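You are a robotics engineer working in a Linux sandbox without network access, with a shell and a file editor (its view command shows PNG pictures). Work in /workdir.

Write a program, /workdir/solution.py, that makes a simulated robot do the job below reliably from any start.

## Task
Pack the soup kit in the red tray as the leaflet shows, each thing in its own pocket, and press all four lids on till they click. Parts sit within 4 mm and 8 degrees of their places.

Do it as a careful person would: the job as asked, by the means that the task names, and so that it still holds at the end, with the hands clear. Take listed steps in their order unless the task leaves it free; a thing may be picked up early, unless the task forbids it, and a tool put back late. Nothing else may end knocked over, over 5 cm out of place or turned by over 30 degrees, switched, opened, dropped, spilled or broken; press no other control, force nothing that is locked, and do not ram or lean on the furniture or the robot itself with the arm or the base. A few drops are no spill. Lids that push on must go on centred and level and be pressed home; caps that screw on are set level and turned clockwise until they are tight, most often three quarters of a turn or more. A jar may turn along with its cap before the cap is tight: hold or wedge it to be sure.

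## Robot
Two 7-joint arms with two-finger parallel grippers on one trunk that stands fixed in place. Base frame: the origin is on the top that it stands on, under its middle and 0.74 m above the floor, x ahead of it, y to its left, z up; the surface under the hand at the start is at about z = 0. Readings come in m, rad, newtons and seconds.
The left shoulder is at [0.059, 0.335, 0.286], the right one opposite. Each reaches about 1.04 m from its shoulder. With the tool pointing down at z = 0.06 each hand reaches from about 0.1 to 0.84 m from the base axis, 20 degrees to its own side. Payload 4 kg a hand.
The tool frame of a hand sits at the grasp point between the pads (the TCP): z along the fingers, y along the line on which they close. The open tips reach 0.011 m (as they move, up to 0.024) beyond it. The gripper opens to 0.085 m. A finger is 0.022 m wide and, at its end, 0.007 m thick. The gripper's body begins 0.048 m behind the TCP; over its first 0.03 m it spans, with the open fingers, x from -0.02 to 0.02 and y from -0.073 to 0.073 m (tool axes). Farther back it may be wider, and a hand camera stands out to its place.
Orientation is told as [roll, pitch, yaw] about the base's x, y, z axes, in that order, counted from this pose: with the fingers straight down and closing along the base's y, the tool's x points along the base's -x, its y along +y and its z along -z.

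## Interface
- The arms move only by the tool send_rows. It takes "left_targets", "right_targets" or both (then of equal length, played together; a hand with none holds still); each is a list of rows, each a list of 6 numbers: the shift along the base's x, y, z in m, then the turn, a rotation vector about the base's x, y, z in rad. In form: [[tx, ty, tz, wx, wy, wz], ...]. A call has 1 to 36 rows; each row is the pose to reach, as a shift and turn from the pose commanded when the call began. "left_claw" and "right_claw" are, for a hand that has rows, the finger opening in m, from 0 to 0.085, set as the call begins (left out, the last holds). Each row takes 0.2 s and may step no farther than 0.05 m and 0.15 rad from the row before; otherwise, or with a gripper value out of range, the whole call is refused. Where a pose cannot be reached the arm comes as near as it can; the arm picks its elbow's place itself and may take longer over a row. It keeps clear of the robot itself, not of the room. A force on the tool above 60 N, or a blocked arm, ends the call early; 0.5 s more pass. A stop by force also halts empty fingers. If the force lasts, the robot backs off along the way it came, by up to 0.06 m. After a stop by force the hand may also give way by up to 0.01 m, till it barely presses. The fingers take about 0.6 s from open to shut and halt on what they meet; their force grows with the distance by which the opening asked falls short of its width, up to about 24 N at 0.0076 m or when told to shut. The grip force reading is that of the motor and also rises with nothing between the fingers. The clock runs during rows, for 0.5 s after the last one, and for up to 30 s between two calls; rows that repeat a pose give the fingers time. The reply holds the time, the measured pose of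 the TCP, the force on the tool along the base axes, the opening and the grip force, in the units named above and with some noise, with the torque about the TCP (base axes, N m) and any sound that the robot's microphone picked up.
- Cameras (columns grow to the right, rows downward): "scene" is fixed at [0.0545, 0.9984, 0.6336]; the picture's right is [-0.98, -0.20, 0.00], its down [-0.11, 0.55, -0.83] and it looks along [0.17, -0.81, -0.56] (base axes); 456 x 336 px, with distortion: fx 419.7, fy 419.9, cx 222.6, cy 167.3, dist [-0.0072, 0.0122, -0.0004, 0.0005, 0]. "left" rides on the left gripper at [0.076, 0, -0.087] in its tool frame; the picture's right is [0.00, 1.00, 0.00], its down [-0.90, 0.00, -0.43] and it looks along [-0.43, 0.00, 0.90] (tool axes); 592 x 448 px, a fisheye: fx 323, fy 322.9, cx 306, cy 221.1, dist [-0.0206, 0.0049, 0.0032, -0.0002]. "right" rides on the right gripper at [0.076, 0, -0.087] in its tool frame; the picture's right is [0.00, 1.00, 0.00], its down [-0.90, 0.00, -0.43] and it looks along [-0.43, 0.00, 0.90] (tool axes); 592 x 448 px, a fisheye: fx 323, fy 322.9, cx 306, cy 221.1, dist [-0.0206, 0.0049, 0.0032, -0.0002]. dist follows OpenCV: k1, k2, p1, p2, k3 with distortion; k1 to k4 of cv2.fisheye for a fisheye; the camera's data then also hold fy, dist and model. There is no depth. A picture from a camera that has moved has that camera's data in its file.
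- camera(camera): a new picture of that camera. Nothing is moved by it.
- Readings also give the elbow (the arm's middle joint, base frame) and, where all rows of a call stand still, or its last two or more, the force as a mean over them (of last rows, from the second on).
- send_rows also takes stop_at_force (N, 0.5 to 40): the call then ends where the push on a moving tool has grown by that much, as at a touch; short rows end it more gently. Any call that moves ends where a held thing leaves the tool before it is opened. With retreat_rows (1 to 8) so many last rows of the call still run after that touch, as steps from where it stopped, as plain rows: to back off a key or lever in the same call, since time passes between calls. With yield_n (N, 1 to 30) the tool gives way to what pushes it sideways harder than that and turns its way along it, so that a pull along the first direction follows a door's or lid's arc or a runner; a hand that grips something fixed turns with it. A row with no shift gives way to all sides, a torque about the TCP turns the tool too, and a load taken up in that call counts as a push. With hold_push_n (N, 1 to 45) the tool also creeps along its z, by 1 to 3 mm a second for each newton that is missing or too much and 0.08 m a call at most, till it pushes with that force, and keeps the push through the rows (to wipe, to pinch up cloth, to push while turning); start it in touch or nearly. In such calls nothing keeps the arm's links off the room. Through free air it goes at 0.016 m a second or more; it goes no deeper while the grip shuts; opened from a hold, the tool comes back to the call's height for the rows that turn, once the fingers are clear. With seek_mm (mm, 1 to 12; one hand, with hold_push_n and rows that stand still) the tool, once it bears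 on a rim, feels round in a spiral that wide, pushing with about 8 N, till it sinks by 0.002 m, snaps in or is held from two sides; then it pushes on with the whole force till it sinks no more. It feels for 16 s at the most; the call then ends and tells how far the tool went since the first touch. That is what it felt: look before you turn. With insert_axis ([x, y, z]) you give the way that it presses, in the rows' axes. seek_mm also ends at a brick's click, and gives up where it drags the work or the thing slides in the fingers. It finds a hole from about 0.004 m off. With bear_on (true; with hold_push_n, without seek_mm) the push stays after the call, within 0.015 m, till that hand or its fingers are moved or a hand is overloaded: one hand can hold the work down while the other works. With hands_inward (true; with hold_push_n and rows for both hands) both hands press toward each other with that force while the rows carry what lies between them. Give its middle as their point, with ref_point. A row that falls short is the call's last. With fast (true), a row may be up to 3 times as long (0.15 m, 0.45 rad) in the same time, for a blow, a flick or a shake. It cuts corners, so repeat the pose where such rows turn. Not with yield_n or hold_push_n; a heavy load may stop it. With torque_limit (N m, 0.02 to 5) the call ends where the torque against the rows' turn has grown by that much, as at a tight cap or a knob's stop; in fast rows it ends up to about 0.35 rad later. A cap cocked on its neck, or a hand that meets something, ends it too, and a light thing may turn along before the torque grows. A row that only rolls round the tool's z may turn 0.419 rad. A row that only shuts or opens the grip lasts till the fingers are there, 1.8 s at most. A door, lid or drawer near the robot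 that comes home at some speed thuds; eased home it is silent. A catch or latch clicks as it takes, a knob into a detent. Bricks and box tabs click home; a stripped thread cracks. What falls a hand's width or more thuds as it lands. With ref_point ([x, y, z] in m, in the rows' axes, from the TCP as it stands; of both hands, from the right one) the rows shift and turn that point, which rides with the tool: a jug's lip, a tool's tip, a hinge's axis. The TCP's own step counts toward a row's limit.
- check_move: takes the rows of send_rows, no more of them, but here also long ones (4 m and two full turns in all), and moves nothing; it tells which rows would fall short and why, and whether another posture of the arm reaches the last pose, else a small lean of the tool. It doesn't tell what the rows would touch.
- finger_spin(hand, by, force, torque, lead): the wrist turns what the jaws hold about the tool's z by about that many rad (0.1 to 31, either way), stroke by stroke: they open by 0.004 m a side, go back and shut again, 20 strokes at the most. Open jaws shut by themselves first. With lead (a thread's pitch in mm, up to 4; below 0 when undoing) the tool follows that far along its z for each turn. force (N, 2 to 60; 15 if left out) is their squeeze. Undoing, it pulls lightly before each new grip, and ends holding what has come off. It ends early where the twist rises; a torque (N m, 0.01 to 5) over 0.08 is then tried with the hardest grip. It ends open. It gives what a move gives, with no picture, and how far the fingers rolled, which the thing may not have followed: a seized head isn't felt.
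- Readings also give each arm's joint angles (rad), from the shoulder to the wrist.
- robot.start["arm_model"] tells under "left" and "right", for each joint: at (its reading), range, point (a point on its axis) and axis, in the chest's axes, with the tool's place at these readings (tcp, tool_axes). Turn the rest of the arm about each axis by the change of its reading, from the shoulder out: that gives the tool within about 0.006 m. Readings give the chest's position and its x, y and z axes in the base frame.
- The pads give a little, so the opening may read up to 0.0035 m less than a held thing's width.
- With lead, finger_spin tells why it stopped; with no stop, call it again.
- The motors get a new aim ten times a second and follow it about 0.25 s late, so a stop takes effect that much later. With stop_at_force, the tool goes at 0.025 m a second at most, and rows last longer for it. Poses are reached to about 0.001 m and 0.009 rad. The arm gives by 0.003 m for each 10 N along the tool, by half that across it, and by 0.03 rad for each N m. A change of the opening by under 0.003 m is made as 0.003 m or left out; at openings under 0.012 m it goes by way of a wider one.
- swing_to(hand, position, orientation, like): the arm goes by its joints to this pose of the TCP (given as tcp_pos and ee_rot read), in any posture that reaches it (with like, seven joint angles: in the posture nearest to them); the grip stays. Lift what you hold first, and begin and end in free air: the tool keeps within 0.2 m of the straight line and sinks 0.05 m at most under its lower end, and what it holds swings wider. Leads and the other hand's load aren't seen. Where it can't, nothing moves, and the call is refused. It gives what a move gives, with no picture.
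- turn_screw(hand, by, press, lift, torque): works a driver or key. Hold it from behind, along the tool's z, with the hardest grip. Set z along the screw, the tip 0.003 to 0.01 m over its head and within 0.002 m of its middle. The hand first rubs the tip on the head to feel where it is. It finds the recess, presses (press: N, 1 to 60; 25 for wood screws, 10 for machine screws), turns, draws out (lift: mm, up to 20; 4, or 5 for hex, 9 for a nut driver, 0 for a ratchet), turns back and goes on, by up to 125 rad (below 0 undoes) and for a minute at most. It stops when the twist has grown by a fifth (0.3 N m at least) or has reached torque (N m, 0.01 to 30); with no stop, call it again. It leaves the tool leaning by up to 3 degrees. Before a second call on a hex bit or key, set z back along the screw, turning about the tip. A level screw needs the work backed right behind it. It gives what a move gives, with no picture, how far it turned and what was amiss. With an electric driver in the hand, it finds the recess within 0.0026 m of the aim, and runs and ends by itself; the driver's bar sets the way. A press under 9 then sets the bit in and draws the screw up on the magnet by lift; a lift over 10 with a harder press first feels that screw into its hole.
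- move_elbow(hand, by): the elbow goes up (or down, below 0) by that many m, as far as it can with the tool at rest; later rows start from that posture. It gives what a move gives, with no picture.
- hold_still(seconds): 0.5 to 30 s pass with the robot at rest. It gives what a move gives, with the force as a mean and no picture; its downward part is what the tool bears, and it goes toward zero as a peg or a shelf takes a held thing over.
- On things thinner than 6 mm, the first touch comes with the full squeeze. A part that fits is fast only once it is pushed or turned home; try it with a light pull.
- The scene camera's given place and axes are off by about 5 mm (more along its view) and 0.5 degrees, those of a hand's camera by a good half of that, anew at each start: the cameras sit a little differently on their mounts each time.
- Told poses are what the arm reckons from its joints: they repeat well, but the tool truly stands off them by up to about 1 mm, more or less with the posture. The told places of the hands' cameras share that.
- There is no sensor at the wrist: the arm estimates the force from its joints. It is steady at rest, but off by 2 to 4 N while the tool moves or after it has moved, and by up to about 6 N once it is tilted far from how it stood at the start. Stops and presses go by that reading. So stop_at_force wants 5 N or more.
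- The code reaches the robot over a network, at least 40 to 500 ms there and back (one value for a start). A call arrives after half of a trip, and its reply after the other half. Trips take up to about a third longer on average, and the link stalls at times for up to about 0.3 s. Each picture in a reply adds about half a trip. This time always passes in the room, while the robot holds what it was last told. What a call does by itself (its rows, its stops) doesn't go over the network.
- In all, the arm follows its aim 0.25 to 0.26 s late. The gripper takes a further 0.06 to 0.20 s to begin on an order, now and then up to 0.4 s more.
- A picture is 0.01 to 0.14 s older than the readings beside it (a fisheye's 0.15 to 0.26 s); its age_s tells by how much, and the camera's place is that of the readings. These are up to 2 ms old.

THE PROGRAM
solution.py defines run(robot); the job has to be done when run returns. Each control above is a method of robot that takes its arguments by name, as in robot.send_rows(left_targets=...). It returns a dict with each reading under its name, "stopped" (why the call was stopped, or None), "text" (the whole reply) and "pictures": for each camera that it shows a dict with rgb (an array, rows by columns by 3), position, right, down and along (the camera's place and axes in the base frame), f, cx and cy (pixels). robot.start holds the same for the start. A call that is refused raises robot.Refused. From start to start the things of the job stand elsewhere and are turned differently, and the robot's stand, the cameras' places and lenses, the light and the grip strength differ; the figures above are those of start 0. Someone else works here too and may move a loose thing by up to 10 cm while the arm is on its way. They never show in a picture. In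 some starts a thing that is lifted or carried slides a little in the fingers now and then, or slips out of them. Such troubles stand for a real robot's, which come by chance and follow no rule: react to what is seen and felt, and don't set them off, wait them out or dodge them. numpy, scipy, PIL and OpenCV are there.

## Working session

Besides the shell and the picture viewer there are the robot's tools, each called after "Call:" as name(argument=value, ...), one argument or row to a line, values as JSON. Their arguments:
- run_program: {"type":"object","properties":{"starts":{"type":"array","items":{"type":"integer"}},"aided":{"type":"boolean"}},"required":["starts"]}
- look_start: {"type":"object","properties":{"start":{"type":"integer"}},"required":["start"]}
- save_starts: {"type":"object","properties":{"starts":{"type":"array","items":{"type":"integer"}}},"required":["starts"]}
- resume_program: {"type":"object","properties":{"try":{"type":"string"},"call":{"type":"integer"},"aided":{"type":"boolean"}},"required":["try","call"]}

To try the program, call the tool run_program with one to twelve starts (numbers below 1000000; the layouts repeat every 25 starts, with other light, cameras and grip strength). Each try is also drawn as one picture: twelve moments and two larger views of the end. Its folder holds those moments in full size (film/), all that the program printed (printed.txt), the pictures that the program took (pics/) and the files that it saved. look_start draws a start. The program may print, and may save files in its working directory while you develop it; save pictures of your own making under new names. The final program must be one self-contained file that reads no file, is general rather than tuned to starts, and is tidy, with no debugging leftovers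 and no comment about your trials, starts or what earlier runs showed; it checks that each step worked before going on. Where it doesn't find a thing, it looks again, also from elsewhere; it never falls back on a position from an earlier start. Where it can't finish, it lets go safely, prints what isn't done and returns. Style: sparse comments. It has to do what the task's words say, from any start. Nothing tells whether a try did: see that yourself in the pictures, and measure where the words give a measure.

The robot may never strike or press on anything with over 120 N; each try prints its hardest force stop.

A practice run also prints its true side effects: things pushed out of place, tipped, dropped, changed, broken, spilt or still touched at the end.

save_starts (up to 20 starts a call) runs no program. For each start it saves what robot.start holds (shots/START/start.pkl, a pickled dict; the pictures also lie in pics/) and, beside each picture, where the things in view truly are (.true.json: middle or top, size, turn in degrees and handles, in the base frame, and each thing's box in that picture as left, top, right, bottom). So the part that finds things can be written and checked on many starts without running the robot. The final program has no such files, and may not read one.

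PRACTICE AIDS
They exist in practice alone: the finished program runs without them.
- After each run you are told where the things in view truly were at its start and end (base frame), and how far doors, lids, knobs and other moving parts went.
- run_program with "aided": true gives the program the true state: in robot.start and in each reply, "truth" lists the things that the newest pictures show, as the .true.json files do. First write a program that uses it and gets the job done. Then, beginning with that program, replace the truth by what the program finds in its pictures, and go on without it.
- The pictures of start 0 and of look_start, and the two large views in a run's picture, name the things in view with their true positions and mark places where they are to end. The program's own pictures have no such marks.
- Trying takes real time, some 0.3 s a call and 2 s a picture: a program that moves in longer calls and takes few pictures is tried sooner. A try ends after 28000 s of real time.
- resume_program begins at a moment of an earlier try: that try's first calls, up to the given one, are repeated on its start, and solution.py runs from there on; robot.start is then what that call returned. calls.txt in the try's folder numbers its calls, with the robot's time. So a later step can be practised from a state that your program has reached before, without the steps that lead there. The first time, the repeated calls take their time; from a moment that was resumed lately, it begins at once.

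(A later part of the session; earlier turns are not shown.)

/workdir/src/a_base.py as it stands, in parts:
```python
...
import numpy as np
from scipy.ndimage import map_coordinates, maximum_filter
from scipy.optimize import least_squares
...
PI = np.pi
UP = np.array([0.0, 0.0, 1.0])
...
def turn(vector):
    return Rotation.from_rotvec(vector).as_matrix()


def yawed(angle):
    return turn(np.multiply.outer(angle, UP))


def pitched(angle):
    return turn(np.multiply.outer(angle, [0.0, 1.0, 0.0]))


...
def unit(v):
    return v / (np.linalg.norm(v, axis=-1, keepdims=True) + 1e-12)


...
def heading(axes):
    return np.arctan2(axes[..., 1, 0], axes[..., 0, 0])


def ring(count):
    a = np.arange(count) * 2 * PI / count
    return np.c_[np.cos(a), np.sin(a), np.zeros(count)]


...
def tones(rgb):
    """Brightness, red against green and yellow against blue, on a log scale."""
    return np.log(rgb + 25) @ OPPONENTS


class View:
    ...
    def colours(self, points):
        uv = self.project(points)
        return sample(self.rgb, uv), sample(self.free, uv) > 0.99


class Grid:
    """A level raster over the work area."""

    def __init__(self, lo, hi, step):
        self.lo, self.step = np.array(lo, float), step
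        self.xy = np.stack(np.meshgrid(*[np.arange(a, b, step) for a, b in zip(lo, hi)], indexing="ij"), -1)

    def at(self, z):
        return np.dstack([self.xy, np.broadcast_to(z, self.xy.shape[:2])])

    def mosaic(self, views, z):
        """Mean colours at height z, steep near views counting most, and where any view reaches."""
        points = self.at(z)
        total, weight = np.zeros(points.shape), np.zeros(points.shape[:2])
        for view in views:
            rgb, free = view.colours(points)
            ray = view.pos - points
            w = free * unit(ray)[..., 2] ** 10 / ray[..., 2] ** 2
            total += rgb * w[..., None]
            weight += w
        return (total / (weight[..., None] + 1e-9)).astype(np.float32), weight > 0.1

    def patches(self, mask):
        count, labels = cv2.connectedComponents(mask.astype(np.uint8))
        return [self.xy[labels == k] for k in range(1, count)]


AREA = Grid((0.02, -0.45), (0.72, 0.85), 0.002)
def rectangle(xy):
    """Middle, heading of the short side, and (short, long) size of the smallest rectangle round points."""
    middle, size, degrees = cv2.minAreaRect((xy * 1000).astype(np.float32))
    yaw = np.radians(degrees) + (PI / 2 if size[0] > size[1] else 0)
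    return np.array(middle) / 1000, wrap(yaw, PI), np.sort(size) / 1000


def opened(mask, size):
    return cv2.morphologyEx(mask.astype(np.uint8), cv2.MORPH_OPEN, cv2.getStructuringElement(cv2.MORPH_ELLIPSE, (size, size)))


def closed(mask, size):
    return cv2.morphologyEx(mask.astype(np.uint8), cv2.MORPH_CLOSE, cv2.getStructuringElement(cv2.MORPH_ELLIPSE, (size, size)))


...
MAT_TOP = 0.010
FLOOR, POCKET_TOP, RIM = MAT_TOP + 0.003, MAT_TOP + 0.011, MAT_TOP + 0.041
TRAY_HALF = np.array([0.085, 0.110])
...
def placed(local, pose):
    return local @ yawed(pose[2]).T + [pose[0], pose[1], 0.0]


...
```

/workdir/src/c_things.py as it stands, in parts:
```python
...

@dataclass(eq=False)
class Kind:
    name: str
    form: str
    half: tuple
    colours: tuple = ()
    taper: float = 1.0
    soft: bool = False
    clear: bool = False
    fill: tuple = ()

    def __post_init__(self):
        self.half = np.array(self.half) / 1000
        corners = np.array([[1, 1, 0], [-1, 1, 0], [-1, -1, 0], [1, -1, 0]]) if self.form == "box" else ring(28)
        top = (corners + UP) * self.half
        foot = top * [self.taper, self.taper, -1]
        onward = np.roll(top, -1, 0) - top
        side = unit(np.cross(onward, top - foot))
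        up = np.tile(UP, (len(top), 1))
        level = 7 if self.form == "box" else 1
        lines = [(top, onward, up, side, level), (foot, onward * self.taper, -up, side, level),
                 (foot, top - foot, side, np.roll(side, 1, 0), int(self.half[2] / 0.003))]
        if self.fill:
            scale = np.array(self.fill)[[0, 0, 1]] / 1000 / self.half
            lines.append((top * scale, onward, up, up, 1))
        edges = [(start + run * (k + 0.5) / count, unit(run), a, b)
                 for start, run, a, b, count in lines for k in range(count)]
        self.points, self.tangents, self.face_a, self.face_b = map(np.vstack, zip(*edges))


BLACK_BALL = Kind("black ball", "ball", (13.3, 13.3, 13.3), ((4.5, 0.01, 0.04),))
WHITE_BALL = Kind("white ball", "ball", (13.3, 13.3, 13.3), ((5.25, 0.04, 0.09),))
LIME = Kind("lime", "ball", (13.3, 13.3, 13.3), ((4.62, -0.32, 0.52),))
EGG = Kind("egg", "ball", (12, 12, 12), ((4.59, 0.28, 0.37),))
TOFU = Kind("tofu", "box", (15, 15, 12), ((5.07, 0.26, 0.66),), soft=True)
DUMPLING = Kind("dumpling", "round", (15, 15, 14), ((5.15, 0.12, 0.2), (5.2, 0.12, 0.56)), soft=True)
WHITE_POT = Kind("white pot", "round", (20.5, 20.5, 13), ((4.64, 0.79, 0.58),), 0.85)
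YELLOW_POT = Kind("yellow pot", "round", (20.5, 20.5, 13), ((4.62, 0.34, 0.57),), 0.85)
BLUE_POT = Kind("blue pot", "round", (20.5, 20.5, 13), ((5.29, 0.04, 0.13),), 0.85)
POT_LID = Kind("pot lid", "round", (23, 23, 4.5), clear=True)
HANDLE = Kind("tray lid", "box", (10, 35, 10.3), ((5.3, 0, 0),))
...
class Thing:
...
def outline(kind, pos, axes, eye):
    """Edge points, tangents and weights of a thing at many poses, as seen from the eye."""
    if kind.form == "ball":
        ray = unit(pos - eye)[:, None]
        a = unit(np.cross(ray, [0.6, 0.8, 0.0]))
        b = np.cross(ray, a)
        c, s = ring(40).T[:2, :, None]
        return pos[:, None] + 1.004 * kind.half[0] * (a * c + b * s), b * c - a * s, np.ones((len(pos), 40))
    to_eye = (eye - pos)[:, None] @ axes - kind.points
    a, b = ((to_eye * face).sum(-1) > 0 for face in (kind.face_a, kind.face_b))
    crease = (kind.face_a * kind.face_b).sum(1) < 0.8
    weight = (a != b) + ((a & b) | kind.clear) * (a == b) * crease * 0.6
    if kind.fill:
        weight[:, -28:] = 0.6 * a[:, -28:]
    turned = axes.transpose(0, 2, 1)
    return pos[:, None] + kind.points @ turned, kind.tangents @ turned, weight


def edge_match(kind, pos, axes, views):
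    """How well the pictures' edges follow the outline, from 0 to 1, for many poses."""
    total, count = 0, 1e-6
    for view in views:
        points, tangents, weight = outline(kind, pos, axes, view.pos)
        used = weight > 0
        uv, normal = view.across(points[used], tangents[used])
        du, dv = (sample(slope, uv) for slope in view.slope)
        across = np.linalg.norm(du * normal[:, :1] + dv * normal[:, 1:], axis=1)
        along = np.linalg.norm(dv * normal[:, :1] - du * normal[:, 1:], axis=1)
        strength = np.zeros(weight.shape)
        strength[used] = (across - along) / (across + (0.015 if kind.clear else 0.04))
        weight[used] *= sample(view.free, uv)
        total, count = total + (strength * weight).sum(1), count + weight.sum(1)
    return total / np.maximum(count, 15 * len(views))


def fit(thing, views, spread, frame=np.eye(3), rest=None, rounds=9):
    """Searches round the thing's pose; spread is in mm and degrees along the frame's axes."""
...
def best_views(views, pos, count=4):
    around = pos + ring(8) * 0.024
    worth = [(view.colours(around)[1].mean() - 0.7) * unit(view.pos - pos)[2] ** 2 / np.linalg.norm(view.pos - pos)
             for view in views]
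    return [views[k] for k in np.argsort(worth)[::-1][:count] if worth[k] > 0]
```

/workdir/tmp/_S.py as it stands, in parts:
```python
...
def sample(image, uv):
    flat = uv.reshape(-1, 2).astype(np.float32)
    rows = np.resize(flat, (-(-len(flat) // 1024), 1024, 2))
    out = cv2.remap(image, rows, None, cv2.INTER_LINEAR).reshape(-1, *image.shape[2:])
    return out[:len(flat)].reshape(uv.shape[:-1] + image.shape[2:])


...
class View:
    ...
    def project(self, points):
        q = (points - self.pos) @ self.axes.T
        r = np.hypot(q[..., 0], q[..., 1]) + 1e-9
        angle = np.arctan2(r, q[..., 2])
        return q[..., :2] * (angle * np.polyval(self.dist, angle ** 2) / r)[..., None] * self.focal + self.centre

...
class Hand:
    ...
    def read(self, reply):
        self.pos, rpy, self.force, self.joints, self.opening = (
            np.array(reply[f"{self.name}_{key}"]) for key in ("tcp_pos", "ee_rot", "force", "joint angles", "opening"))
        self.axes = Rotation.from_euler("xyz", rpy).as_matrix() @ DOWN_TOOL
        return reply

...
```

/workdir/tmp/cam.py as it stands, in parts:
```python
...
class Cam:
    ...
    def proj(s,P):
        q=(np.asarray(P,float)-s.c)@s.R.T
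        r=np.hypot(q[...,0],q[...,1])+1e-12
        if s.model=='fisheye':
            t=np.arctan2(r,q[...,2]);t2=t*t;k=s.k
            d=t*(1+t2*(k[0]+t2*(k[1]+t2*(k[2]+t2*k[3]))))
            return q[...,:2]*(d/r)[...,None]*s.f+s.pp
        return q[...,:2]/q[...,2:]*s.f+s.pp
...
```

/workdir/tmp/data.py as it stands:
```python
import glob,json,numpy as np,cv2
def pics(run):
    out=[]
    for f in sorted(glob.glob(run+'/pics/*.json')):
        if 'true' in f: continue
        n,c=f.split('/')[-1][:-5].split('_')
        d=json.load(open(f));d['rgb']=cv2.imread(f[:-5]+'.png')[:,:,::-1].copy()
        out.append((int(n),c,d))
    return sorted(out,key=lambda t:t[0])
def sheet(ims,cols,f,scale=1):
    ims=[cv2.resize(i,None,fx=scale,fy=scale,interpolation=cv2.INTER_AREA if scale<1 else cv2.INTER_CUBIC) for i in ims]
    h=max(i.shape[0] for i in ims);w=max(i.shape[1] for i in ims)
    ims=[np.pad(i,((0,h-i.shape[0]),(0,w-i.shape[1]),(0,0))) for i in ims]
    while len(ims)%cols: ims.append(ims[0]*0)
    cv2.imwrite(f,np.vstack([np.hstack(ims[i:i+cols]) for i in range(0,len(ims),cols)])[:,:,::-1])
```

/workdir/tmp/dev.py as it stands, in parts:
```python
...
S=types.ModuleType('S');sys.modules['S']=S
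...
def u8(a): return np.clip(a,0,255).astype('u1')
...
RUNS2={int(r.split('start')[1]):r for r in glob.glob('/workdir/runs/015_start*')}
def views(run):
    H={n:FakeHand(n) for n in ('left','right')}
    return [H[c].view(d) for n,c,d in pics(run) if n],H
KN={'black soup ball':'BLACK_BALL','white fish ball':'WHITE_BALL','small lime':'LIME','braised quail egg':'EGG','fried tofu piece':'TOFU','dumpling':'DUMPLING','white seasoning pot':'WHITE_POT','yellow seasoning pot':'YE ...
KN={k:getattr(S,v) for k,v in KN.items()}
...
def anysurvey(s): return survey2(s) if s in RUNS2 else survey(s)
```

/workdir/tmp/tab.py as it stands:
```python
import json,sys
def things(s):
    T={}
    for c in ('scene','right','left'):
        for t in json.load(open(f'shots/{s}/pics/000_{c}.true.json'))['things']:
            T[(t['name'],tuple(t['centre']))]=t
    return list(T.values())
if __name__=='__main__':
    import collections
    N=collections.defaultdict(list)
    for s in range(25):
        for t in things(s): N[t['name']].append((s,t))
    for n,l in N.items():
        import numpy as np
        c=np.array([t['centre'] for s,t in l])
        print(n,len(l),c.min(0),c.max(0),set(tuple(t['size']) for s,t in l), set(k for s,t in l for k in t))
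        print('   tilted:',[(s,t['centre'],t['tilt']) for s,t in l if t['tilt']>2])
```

View /workdir/tmp/m0.png

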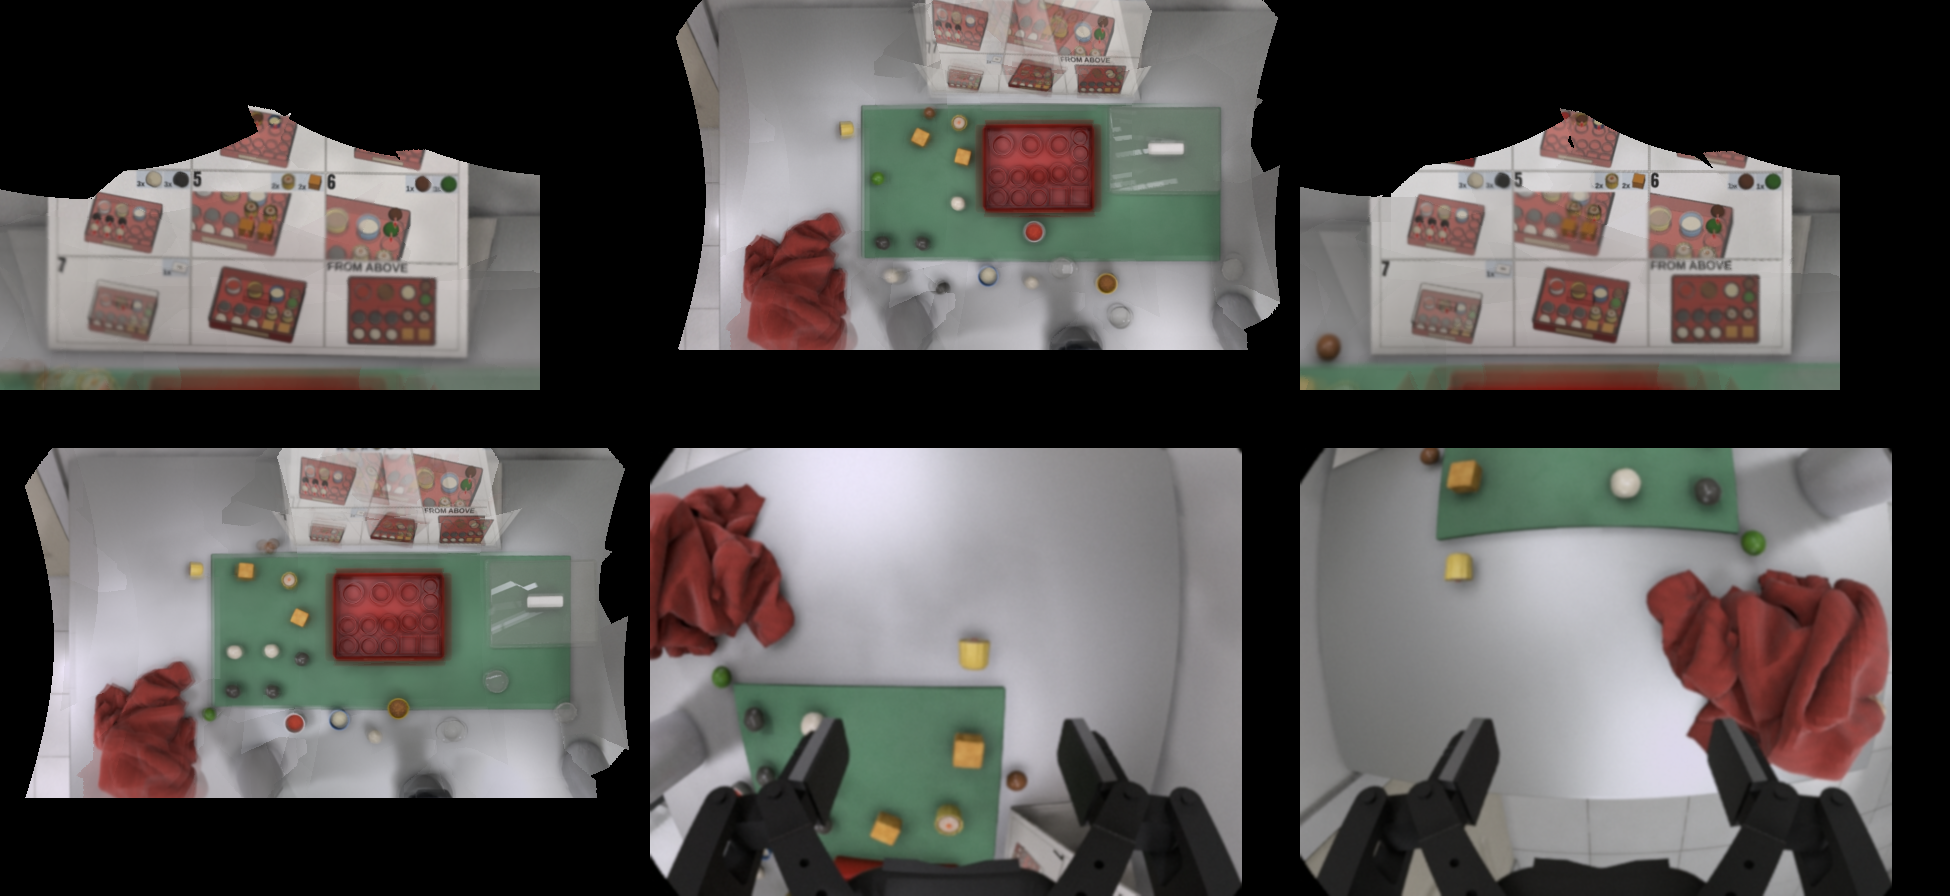

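```bash
cd /workdir
python3 - <<'E'
s=open('/workdir/src/c_things.py').read()
a=s.index('@dataclass(eq=False)\nclass Kind');b=s.index('@dataclass(eq=False)\nclass Thing')
s=s[:a]+'''@dataclass(eq=False)
class Kind:
    """Half sizes are in mm; colours are tones of the top's middle, the top's rim and the rest."""
    name: str
    form: str
    half: tuple
    middle: tuple = None
    rim: tuple = None
    rest: tuple = None
    taper: float = 1.0
    soft: bool = False

    def __post_init__(self):
        self.half = np.array(self.half) / 1000
        corners = np.array([[1, 1, 0], [-1, 1, 0], [-1, -1, 0], [1, -1, 0]]) if self.form == "box" else ring(28)
        top = (corners + UP) * self.half
        foot = top * [self.taper, self.taper, -1]
        onward = np.roll(top, -1, 0) - top
        side = unit(np.cross(top - foot, -onward))
        up = np.tile(UP, (len(top), 1))
        level = 7 if self.form == "box" else 1
        lines = [(top, onward, up, side, level), (foot, onward * self.taper, -up, side, level),
                 (foot, top - foot, side, np.roll(side, 1, 0), int(self.half[2] / 0.003))]
        edges = [(start + run * (k + 0.5) / count, unit(run), a, b)
                 for start, run, a, b, count in lines for k in range(count)]
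        self.points, self.tangents, self.face_a, self.face_b = map(np.vstack, zip(*edges))
        self.corners = np.vstack([top, foot])
        patches = [(top * [0.45, 0.45, 0.9], up, self.middle), (top * [0.95, 0.95, 1], up, self.rim),
                   ((top + foot + onward) / 2, side, self.rest), (foot * [0.5, 0.5, 1], -up, self.rest)]
        self.patches = [patch for patch in patches if patch[2]]


CREAM, FRIED = (5.25, 0.04, 0.1), (5.07, 0.26, 0.66)
BLACK_BALL = Kind("black ball", "ball", (13, 13, 13), (4.5, 0.01, 0.04))
WHITE_BALL = Kind("white ball", "ball", (13, 13, 13), CREAM)
LIME = Kind("lime", "ball", (13, 13, 13), (4.62, -0.32, 0.52))
EGG = Kind("egg", "ball", (11.7, 11.7, 11.7), (4.59, 0.28, 0.37))
TOFU = Kind("tofu", "box", (15, 15, 12), FRIED, rest=FRIED, soft=True)
DUMPLING = Kind("dumpling", "round", (15, 15, 14), (5.15, 0.12, 0.2), rest=(5.0, 0.1, 0.58), taper=0.92, soft=True)
WHITE_POT = Kind("white pot", "round", (20.5, 20.5, 13), (4.64, 0.79, 0.58), (5.15, 0.03, 0.03), taper=0.85)
YELLOW_POT = Kind("yellow pot", "round", (20.5, 20.5, 13), (4.62, 0.34, 0.57), (4.88, 0.13, 0.6), taper=0.85)
BLUE_POT = Kind("blue pot", "round", (20.5, 20.5, 13), CREAM, (4.87, -0.22, -0.3), taper=0.85)
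POT_LID = Kind("pot lid", "round", (23, 23, 4.5))
HANDLE = Kind("tray lid", "box", (10, 35, 10.3), (5.3, 0, 0))
LEAFLET = Kind("leaflet", "box", (150, 210, 1))


'''+s[b:]
s=s.replace('''    weight = (a != b) + ((a & b) | kind.clear) * (a == b) * crease * 0.6
    if kind.fill:
        weight[:, -28:] = 0.6 * a[:, -28:]
''','''    weight = (a != b) + 0.6 * ((a == b) & crease & (a | (kind is POT_LID)))
''').replace("(0.015 if kind.clear else 0.04)","(0.015 if kind in (POT_LID, WHITE_BALL) else 0.03)")
s+='''

def colour_miss(thing, views):
    """How far the colours seen are from the kind's own, from 0 to 1."""
    kind, misses = thing.kind, []
    for points, normals, colour in kind.patches:
        seen = []
        for view in views:
            if kind.form == "ball":
                at, facing = thing.pos + ring(8) * kind.half * 0.55, True
            else:
                at = thing.pos + points @ thing.axes.T
                facing = normals @ thing.axes.T @ unit(view.pos - thing.pos) > 0.35
            rgb, free = view.colours(at)
            seen += list(tones(rgb[free & facing]))
        if len(seen) > 3:
            square = (((np.array(seen) - colour) / [0.45, 0.13, 0.16]) ** 2).sum(1)
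            misses.append(np.median(square / (square + 6)))
    return np.mean(misses) if misses else 0.3 * bool(kind.patches)
'''
open('/workdir/src/c_things.py','w').write(s)
E
cat > src/d_world.py <<'E'
# ---------------------------------------------------------------- the table

POCKETS = [(WHITE_POT, 48, 74), (YELLOW_POT, 48, 16), (BLUE_POT, 48, -42),
           (POT_LID, 48, 74), (POT_LID, 48, 16), (POT_LID, 48, -42),
           (WHITE_BALL, -60, 84), (WHITE_BALL, -60, 42), (WHITE_BALL, -60, 0),
           (BLACK_BALL, -18, 84), (BLACK_BALL, -18, 42), (BLACK_BALL, -18, 0),
           (TOFU, -58, -84), (TOFU, -58, -42), (DUMPLING, -12, -84), (DUMPLING, -12, -42),
           (EGG, 65, -86), (LIME, 31, -86)]
COVER_HALF = np.array([0.087, 0.112, 0.0055])
POSTS = [(0.06, 0.33), (0.06, -0.33), (0.0, 0.0)]


def block(points, centre, axes, half, rounded=False):
    """Signed distance to a box, or to a cylinder round the box's z."""
    q = abs((points - centre) @ axes) - half
    if rounded:
        q = np.stack([np.hypot(q[..., 0] + half[0], q[..., 1] + half[1]) - half[0], q[..., 2]], -1)
    return np.linalg.norm(np.maximum(q, 0), axis=-1) + np.minimum(q.max(-1), 0)


def distance_to(thing, points):
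    if thing.kind.form == "ball":
        return np.linalg.norm(points - thing.pos, axis=-1) - thing.kind.half[0]
    return block(points, thing.pos, thing.axes, thing.kind.half, thing.kind.form == "round")


def depth_in(xy, middle, yaw, half):
    """How far points lie inside a rectangle."""
    return (half - abs((xy[..., :2] - middle) @ yawed(yaw)[:2, :2])).min(-1)


class World:
    """What is known of the table: mat, tray, leaflet, cloth, the loose things and the packed ones."""

    def __init__(self, views, tray):
        self.tray, self.loose, self.packed = tray, [], {}
        rgb, seen = AREA.mosaic(views, MAT_TOP)
        _, red, yellow = np.moveaxis(tones(rgb), -1, 0)
        green = opened(closed(seen & (red < -0.15) & (abs(yellow) < 0.2), 3), 7)
        middle, yaw, size = rectangle(max(AREA.patches(green), key=len))
        self.mat = middle, yaw, size / 2
        self.leaflet = self.find_leaflet(views)

        rgb, seen = AREA.mosaic(views, 0.03)
        points = AREA.at(0.0)
        heap = seen & (tones(rgb)[..., 1] > 0.3) & (self.in_tray(points) < -0.03) & (self.to_leaflet(points) > 0.03)
        heap = opened(closed(heap, 5), 25) | closed(heap, 5) & cv2.dilate(opened(heap, 25), np.ones((21, 21)))
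        self.cloth = (distance_transform_edt(1 - heap) - distance_transform_edt(heap)).astype(np.float32) * AREA.step

    def find_leaflet(self, views):
        middle, yaw, half = self.mat
        lean = pitched(-PI / 3)
        x, y, turned = (a.ravel() for a in np.meshgrid(np.arange(0, 0.035, 0.003), np.arange(-0.1, 0.1, 0.002),
                                                       yaw + np.array([-0.04, -0.02, 0, 0.02, 0.04])))
        axes = yawed(turned) @ lean
        pos = placed(np.c_[half[0] + x, y, 0 * x], [*middle, yaw]) + axes[:, :, 0] * LEAFLET.half[0] + UP * 0.003
        best = edge_match(LEAFLET, pos, axes, views[::2]).argmax()
        return Thing(LEAFLET, pos[best], axes[best])

    def to_leaflet(self, points):
        depth = 0.08
        sheet = self.leaflet
        return block(points, sheet.pos - depth * sheet.axes[:, 2], sheet.axes, LEAFLET.half + [0, 0.002, depth])

    def to_fixtures(self, points):
        cloth = map_coordinates(self.cloth, np.moveaxis(points[..., :2] - AREA.lo, -1, 0) / AREA.step, order=1, mode="nearest")
        z = points[..., 2]
        posts = [np.linalg.norm(points[..., :2] - xy, axis=-1) - 0.05 for xy in POSTS]
        return np.min([self.to_leaflet(points), np.maximum(cloth + 0.25 * (z - 0.03), z - 0.13), *posts], 0)

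    def in_tray(self, points):
        return depth_in(points, self.tray[:2], self.tray[2], TRAY_HALF)

    def ground(self, points):
        z = np.where(self.in_tray(points) > 0, FLOOR, MAT_TOP * (depth_in(points, *self.mat) > 0))
        for handle in self.of(HANDLE):
            on_top = depth_in(points, handle.pos[:2], heading(handle.axes), COVER_HALF[:2]) > 0
            z = np.where(on_top, handle.pos[2] - HANDLE.half[2], z)
        return z

    def rest(self, kind, pos, axes):
        """Heights at which things at these places and turns lie on the ground."""
        if kind.form == "ball":
            return self.ground(pos) + kind.half[2]
        if kind is HANDLE:
            return MAT_TOP + 2 * COVER_HALF[2] + kind.half[2]
        points = kind.points @ np.swapaxes(axes, -1, -2)
        return (self.ground(pos[..., None, :] + points) - points[..., 2]).max(-1)

    def of(self, kind):
        return [thing for thing in self.loose if thing.kind is kind]

    def seat(self, index):
        """Where the thing of a pocket belongs."""
        kind, x, y = POCKETS[index]
        z = FLOOR + (0.024 if kind is POT_LID else kind.half[2])
        return Thing(kind, placed(np.array([x / 1000, y / 1000, z]), self.tray), yawed(self.tray[2]))

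    def spots(self, views, grid):
        """Places where the views show something roundish of a thing's size, the clearest first."""
        ground = cv2.blur(self.ground(grid.at(0.0)), (7, 7))
        score = np.zeros(ground.shape)
        for height, radii in ((0.011, (0.0125, 0.0225)), (0.024, (0.016, 0.02))):
            points = grid.at(ground + height)
            total, weight = np.zeros(ground.shape, complex), np.full(ground.shape, 0.1)
            for view in views:
                rgb, free = view.colours(points)
                dx, dy = np.gradient(tones(rgb), axis=(0, 1))
                doubled = ((dx + 1j * dy) ** 2).sum(-1)
                w = cv2.erode(free.astype(np.float32), None) * steepness(view, points)
                total += w * doubled / (abs(doubled) + 0.02 ** 2)
                weight += w
            for radius in radii:
                x, y = np.mgrid[-15:16, -15:16] * grid.step
                kernel = np.exp(-((np.hypot(x, y) - radius) / 0.002) ** 2 + 2j * np.arctan2(y, x))
                kernel /= abs(kernel).sum()
                score = np.maximum(score, sum(cv2.filter2D(part(total / weight), -1, part(kernel)) for part in (np.real, np.imag)))
        points = grid.at(ground + 0.012)
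        peaks = (score == maximum_filter(score, 15)) & (score > 0.2) & (self.to_fixtures(points) > 0.005)
        return points[peaks][np.argsort(-score[peaks])]

    def judge(self, thing, views, spread):
        thing = fit(thing, views, spread, rest=self.rest)
        thing.score -= 0.6 * colour_miss(thing, views)
        return thing

    def identify(self, kind, spot, views):
        """The best pose of this kind of thing near a spot: flat, leaning on an edge, or on its side."""
        def posed(axes):
            return Thing(kind, np.r_[spot[:2], self.rest(kind, spot, axes)], axes)

        sideways = [yawed(a) @ pitched(PI / 2) for a in np.arange(8) * PI / 4] if kind.soft else []
        if min(colour_miss(posed(axes), views) for axes in [np.eye(3), pitched(PI)]) > 0.55:
            return Thing(kind, spot, np.eye(3), -1)
        spin = 15 * (kind.form == "box")
        starts = [yawed(a) for a in np.arange(3) * PI / 6] if spin else [np.eye(3)]
        best = max((self.judge(posed(axes), views, (3, 3, 0, 0, 0, spin)) for axes in starts), key=by_score)
        if kind.form == "ball":
            return best
        rim = ring(16) * (kind.half[0] + 0.004)
        heights = self.ground(spot + rim)
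        others = []
        if np.ptp(heights) > 0.005:
            lean = turn(0.38 * unit(np.cross((heights - heights.mean()) @ rim, UP)))
            others += [self.judge(posed(lean @ axes), views, (3, 3, 1.5, 7, 7, spin)) for axes in starts]
        if best.score < 0.42:
            others += [self.judge(posed(axes), views, (3, 3, 0, 0, 0, 15)) for axes in sideways]
        return max([best] + [replace(thing, score=thing.score - 0.02) for thing in others], key=by_score)

    def detect(self, views, grid, kinds):
        """The things that the views show in the grid, at most as many as are listed in kinds."""
        guesses = []
        for spot in self.spots(views, grid):
            near = best_views(views, spot)
            if near and self.in_tray(spot) < 0:
                guesses += [self.identify(kind, spot, near) for kind in dict.fromkeys(kinds)]
        found, kinds = [], list(kinds)
        for thing in sorted(guesses, key=lambda t: (t.kind is POT_LID, -t.score)):
            if thing.kind in kinds and thing.score > 0.2 and all(np.linalg.norm(thing.pos - t.pos) > 0.022 for t in found):
                kinds.remove(thing.kind)
                found.append(thing)
        self.guesses = guesses
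        return found


def by_score(thing):
    return thing.score
E
python3 - <<'E'
s=open('/workdir/src/a_base.py').read()
s=s.replace('''            ray = view.pos - points
            w = free * unit(ray)[..., 2] ** 10 / ray[..., 2] ** 2
''','''            w = free * steepness(view, points)
''').replace('''class Grid:''','''def steepness(view, points):
    ray = view.pos - points
    return (ray[..., 2] ** 2 / (ray ** 2).sum(-1)) ** 5 / ray[..., 2] ** 2


class Grid:''').replace("import map_coordinates,","import distance_transform_edt, map_coordinates,")
open('/workdir/src/a_base.py','w').write(s)
E
cat >> tmp/dev.py <<'E'
def draw(im,proj,th,col=(255,255,0),eye=None):
    p,t,w=S.outline(th.kind,th.pos[None],th.axes[None],th.pos+S.UP*5 if eye is None else eye)
    for u in proj(p[0][w[0]>0]): cv2.circle(im,tuple(np.round(u).astype(int)),0,col,-1)
def topview(V,things,f=2,G=None):
    G=G or S.Grid((0.02,-0.42),(0.65,0.68),0.002/f)
    rgb,seen=G.mosaic(V,0.02);im=top(u8(rgb))
    pr=lambda p:(np.array(im.shape[:2])-1-(p[...,:2]-G.lo)/G.step)[...,::-1]
    for t in things:
        draw(im,pr,t);cv2.putText(im,'%s %.2f %d'%(''.join(w[:2] for w in t.kind.name.split()),t.score,np.degrees(t.tilt)),tuple((pr(t.pos)+[-30,-25]).astype(int)),0,.4,(0,0,255))
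    return im
E
cat > tmp/det.py <<'E'
from dev import *
import time
ims=[]
for s in map(int,sys.argv[1:]):
    V,H,t0,T=anysurvey(s);t1=time.time()
    W=S.World(V,T[0]);t2=time.time()
    F=W.detect(V,S.AREA,[p[0] for p in S.POCKETS]);t3=time.time()
    bad=[]
    for t in truth(s%25):
        c=[f for f in F if f.kind is KN[t['name']]];f=min(c,key=lambda f:np.linalg.norm(f.pos-t['centre'])) if c else None
        if not f or np.linalg.norm(f.pos-t['centre'])>.0025 or (f.kind.form!='ball' and abs(np.degrees(f.tilt)-t['tilt'])>5): bad.append((t['name'],t['centre'],t['tilt'],f and ((f.pos-t['centre'])*1000,round(np.degrees(f.tilt)),round(f.score,2))))
    rej=sorted([g for g in W.guesses if all(np.linalg.norm(g.pos-f.pos)>.022 for f in F)],key=S.by_score)[::-1][:2]
    alt=sorted([(round(g.score-f.score,2),g.kind.name,f.kind.name) for g in W.guesses for f in F if np.linalg.norm(g.pos-f.pos)<.022 and g.kind is not f.kind and g.kind is not S.POT_LID])[::-1][:2]
    print(s,len(F),'t %.0f %.0f'%(t2-t1,t3-t2),'leaf',W.leaflet.pos*1000,round(S.heading(W.leaflet.axes),2),'min',[(f.kind.name,round(float(f.score),2)) for f in sorted(F,key=S.by_score)[:2]],'rej',[(g.kind.name,round(float(g.score),2),g.pos[:2]) for g in rej],'alt',[(float(a),b,c) for a,b,c in alt])
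    for b in bad: print('   ',b)
    if len(sys.argv)<6: ims.append(topview(V,F+[W.leaflet]))
if ims: sheet(ims,2,'tmp/m0.png',.85)
E
python3 tmp/det.py 27 33 44 47
```

```text
27 17 t 4 92 leaf [588.  136.  132.9] 0.0 min [('pot lid', 0.51), ('white ball', 0.53)] rej [('white ball', 0.3, array([0.14, 0.25])), ('pot lid', 0.26, array([0.14, 0.25]))] alt [(-0.02, 'white ball', 'dumpling'), (-0.03, 'white ball', 'blue pot')]
    ('white fish ball', [0.14, 0.251, 0.013], 0, (array([ -5.22, 116.59,   0.  ]), 0, np.float64(0.53)))
    ('white fish ball', [0.139, 0.367, 0.013], 0, (array([-4.22,  0.59,  0.  ]), 0, np.float64(0.53)))
    ('dumpling', [0.358, 0.358, 0.024], 0, (array([125.66,  69.76,   0.  ]), 0, np.float64(0.54)))
    ('yellow seasoning pot', [0.179, 0.098, 0.018], 24, (array([-2.71,  1.04, -0.34]), 24, np.float64(0.57)))
    ('pot lid', [0.278, -0.056, 0.015], 0, (array([-1.19,  2.3 , -0.5 ]), 0, np.float64(0.6)))
33 17 t 5 114 leaf [602.65  59.28 132.9 ] -0.01 min [('dumpling', 0.42), ('pot lid', 0.44)] rej [('white ball', 0.39, array([0.13, 0.26])), ('pot lid', 0.34, array([0.33, 0.74]))] alt [(-0.0, 'white ball', 'blue pot'), (-0.02, 'dumpling', 'white ball')]
    ('white fish ball', [0.131, 0.259, 0.013], 0, (array([ 6.65, 99.83,  0.  ]), 0, np.float64(0.52)))
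    ('dumpling', [0.472, 0.23, 0.024], 0, (array([65.33, 74.64, -9.15]), 90, np.float64(0.42)))
44 17 t 4 101 leaf [608.98  81.5  132.9 ] -0.02 min [('pot lid', 0.32), ('dumpling', 0.43)] rej [('white ball', 0.45, array([0.15, 0.09])), ('pot lid', 0.3, array([0.33, 0.74]))] alt [(-0.02, 'dumpling', 'white ball'), (-0.03, 'white ball', 'blue pot')]
    ('white fish ball', [0.148, 0.086, 0.013], 0, (array([163.7 , 148.43,  10.  ]), 0, np.float64(0.78)))
    ('dumpling', [0.472, 0.23, 0.024], 0, (array([ -8.81, 224.39,  -9.15]), 90, np.float64(0.43)))
47 17 t 4 111 leaf [603.   61.  132.9] 0.0 min [('pot lid', 0.36), ('dumpling', 0.43)] rej [('white ball', 0.47, array([0.14, 0.1 ])), ('pot lid', 0.32, array([0.33, 0.74]))] alt [(-0.02, 'white ball', 'blue pot'), (-0.02, 'dumpling', 'white ball')]
    ('white fish ball', [0.136, 0.1, 0.013], 0, (array([176.17, 207.39,  10.  ]), 0, np.float64(0.76)))
    ('dumpling', [0.454, 0.27, 0.024], 0, (array([ 24.21, 184.86,  -9.15]), 90, np.float64(0.43)))
```

View /workdir/tmp/m0.png

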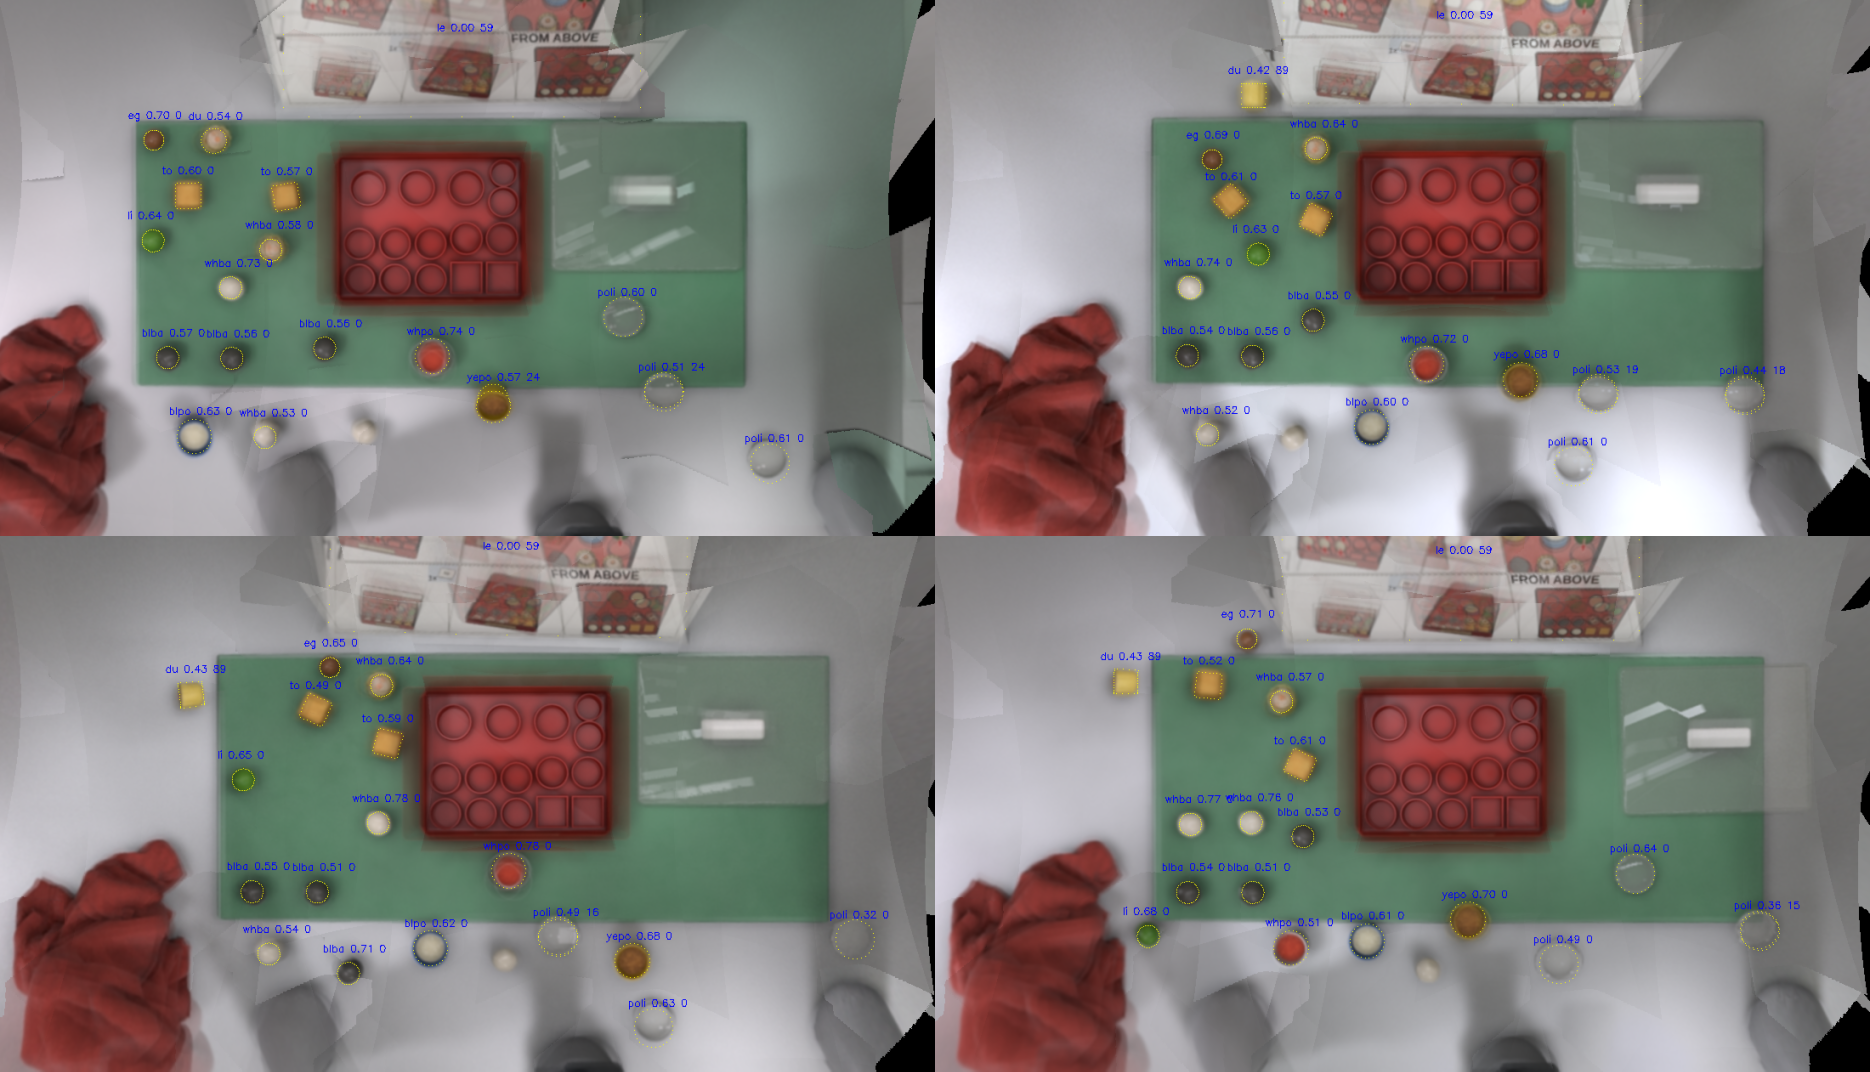

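```bash
cd /workdir && cat > tmp/a.py <<'E'
from dev import *
import cProfile,pstats
for s in (27,44):
    V,H,t0,T=anysurvey(s);W=S.World(V,T[0]);P=[(c,d) for n,c,d in pics(RUNS2[s]) if n]
    g=S.AREA.at(0.01);m=(S.depth_in(g,*W.mat)>0.01)&(W.in_tray(g)<-0.04)&((g[...,1]>T[0][1]-0.12)|(g[...,0]<0.31));pts=g[m][::7]
    for v,(c,d) in list(zip(V,P))[::2]:
        uv=v.project(pts);f=S.sample(v.free,uv)>.99;raw=S.sample(d['rgb'].astype('f4'),uv)[f]
        print(s,c,f.sum(),np.median(raw,0) if f.sum() else None,d['rgb'].mean().round(),(v.rgb.mean((0,1))/d['rgb'].mean((0,1))))
print(len(W.spots(V,S.AREA)))
th=S.Thing(S.POT_LID,np.array([.178,.023,.011]),np.eye(3));v=S.best_views(V,th.pos)
cProfile.run('for i in range(3): W.judge(th,v,(3,3,1.5,7,7,0))','/tmp/p');pstats.Stats('/tmp/p').sort_stats('tottime').print_stats(8)
E
python3 tmp/a.py | cut -c1-160
```

```text
27 left 2027 [ 88.98 132.34  98.39] 121.0 [0.97 0.91 0.97]
27 right 994 [ 85.91 125.49  98.41] 102.0 [1.03 0.98 1.01]
27 right 1333 [ 90.21 130.89  98.52] 105.0 [1.01 0.95 1.  ]
27 right 694 [ 89.84 131.39 103.24] 117.0 [0.95 0.91 0.94]
27 right 2998 [ 97.12 142.79 108.24] 110.0 [0.9  0.84 0.89]
27 right 1482 [ 80.89 121.52  91.84] 100.0 [1.06 0.98 1.04]
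27 right 2694 [ 99.95 143.26 110.91] 104.0 [0.96 0.91 0.95]
27 right 1489 [ 85.66 124.51  95.63] 101.0 [1.06 1.01 1.05]
27 left 1085 [ 87.22 126.68  95.48] 102.0 [1.02 1.01 1.05]
27 left 2781 [ 83.12 118.31  89.94] 93.0 [1.06 1.03 1.07]
27 left 1610 [ 97.2  141.04 106.38] 107.0 [0.92 0.89 0.94]
27 left 2839 [ 89.44 127.84  95.94] 97.0 [1.02 0.97 1.03]
27 left 1811 [ 82.07 120.05  89.65] 117.0 [1.02 0.97 1.02]
27 left 2198 [ 93.36 135.58 102.  ] 115.0 [0.93 0.89 0.94]
44 left 1798 [ 76.72 109.82  82.01] 101.0 [1.12 1.1  1.17]
44 right 1137 [ 90.33 136.06 107.34] 111.0 [0.95 0.89 0.9 ]
44 right 2034 [ 90.63 134.61 106.49] 105.0 [0.97 0.91 0.92]
44 right 907 [ 83.62 126.85  99.77] 108.0 [1.03 0.96 0.97]
44 right 2991 [ 83.22 127.1   98.65] 93.0 [1.03 0.95 0.98]
44 right 1410 [ 84.45 130.28 100.14] 103.0 [1.02 0.94 0.96]
44 right 2681 [ 90.13 133.13 104.54] 96.0 [1.02 0.97 0.98]
44 right 1468 [ 94.11 140.27 110.48] 111.0 [0.96 0.91 0.91]
44 left 1119 [ 73.82 102.18  76.54] 82.0 [1.24 1.25 1.32]
44 left 2747 [ 75.3  104.23  78.5 ] 80.0 [1.17 1.19 1.25]
44 left 1632 [ 81.25 112.8   84.13] 85.0 [1.15 1.14 1.21]
44 left 2828 [ 76.36 106.43  77.64] 80.0 [1.21 1.19 1.27]
44 left 781 [ 80.5  113.15  86.06] 109.0 [1.05 1.06 1.11]
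44 left 1846 [ 80.95 115.09  86.94] 92.0 [1.06 1.05 1.11]
65
Sun Dec 27 18:53:14 2026    /tmp/p

         22852 function calls (22850 primitive calls) in 0.687 seconds

   Ordered by: internal time
   List reduced from 143 to 8 due to restriction <8>

   ncalls  tottime  percall  cumtime  percall filename:lineno(function)
     1212    0.157    0.000    0.157    0.000 {method 'reduce' of 'numpy.ufunc' objects}
      240    0.136    0.001    0.158    0.001 /workdir/tmp/_S.py:143(project)
       30    0.118    0.004    0.590    0.020 /workdir/tmp/_S.py:416(edge_match)
      120    0.078    0.001    0.152    0.001 /workdir/tmp/_S.py:400(outline)
      360    0.035    0.000    0.035    0.000 {remap}
       60    0.020    0.000    0.057    0.001 /workdir/tmp/_S.py:507(depth_in)
```

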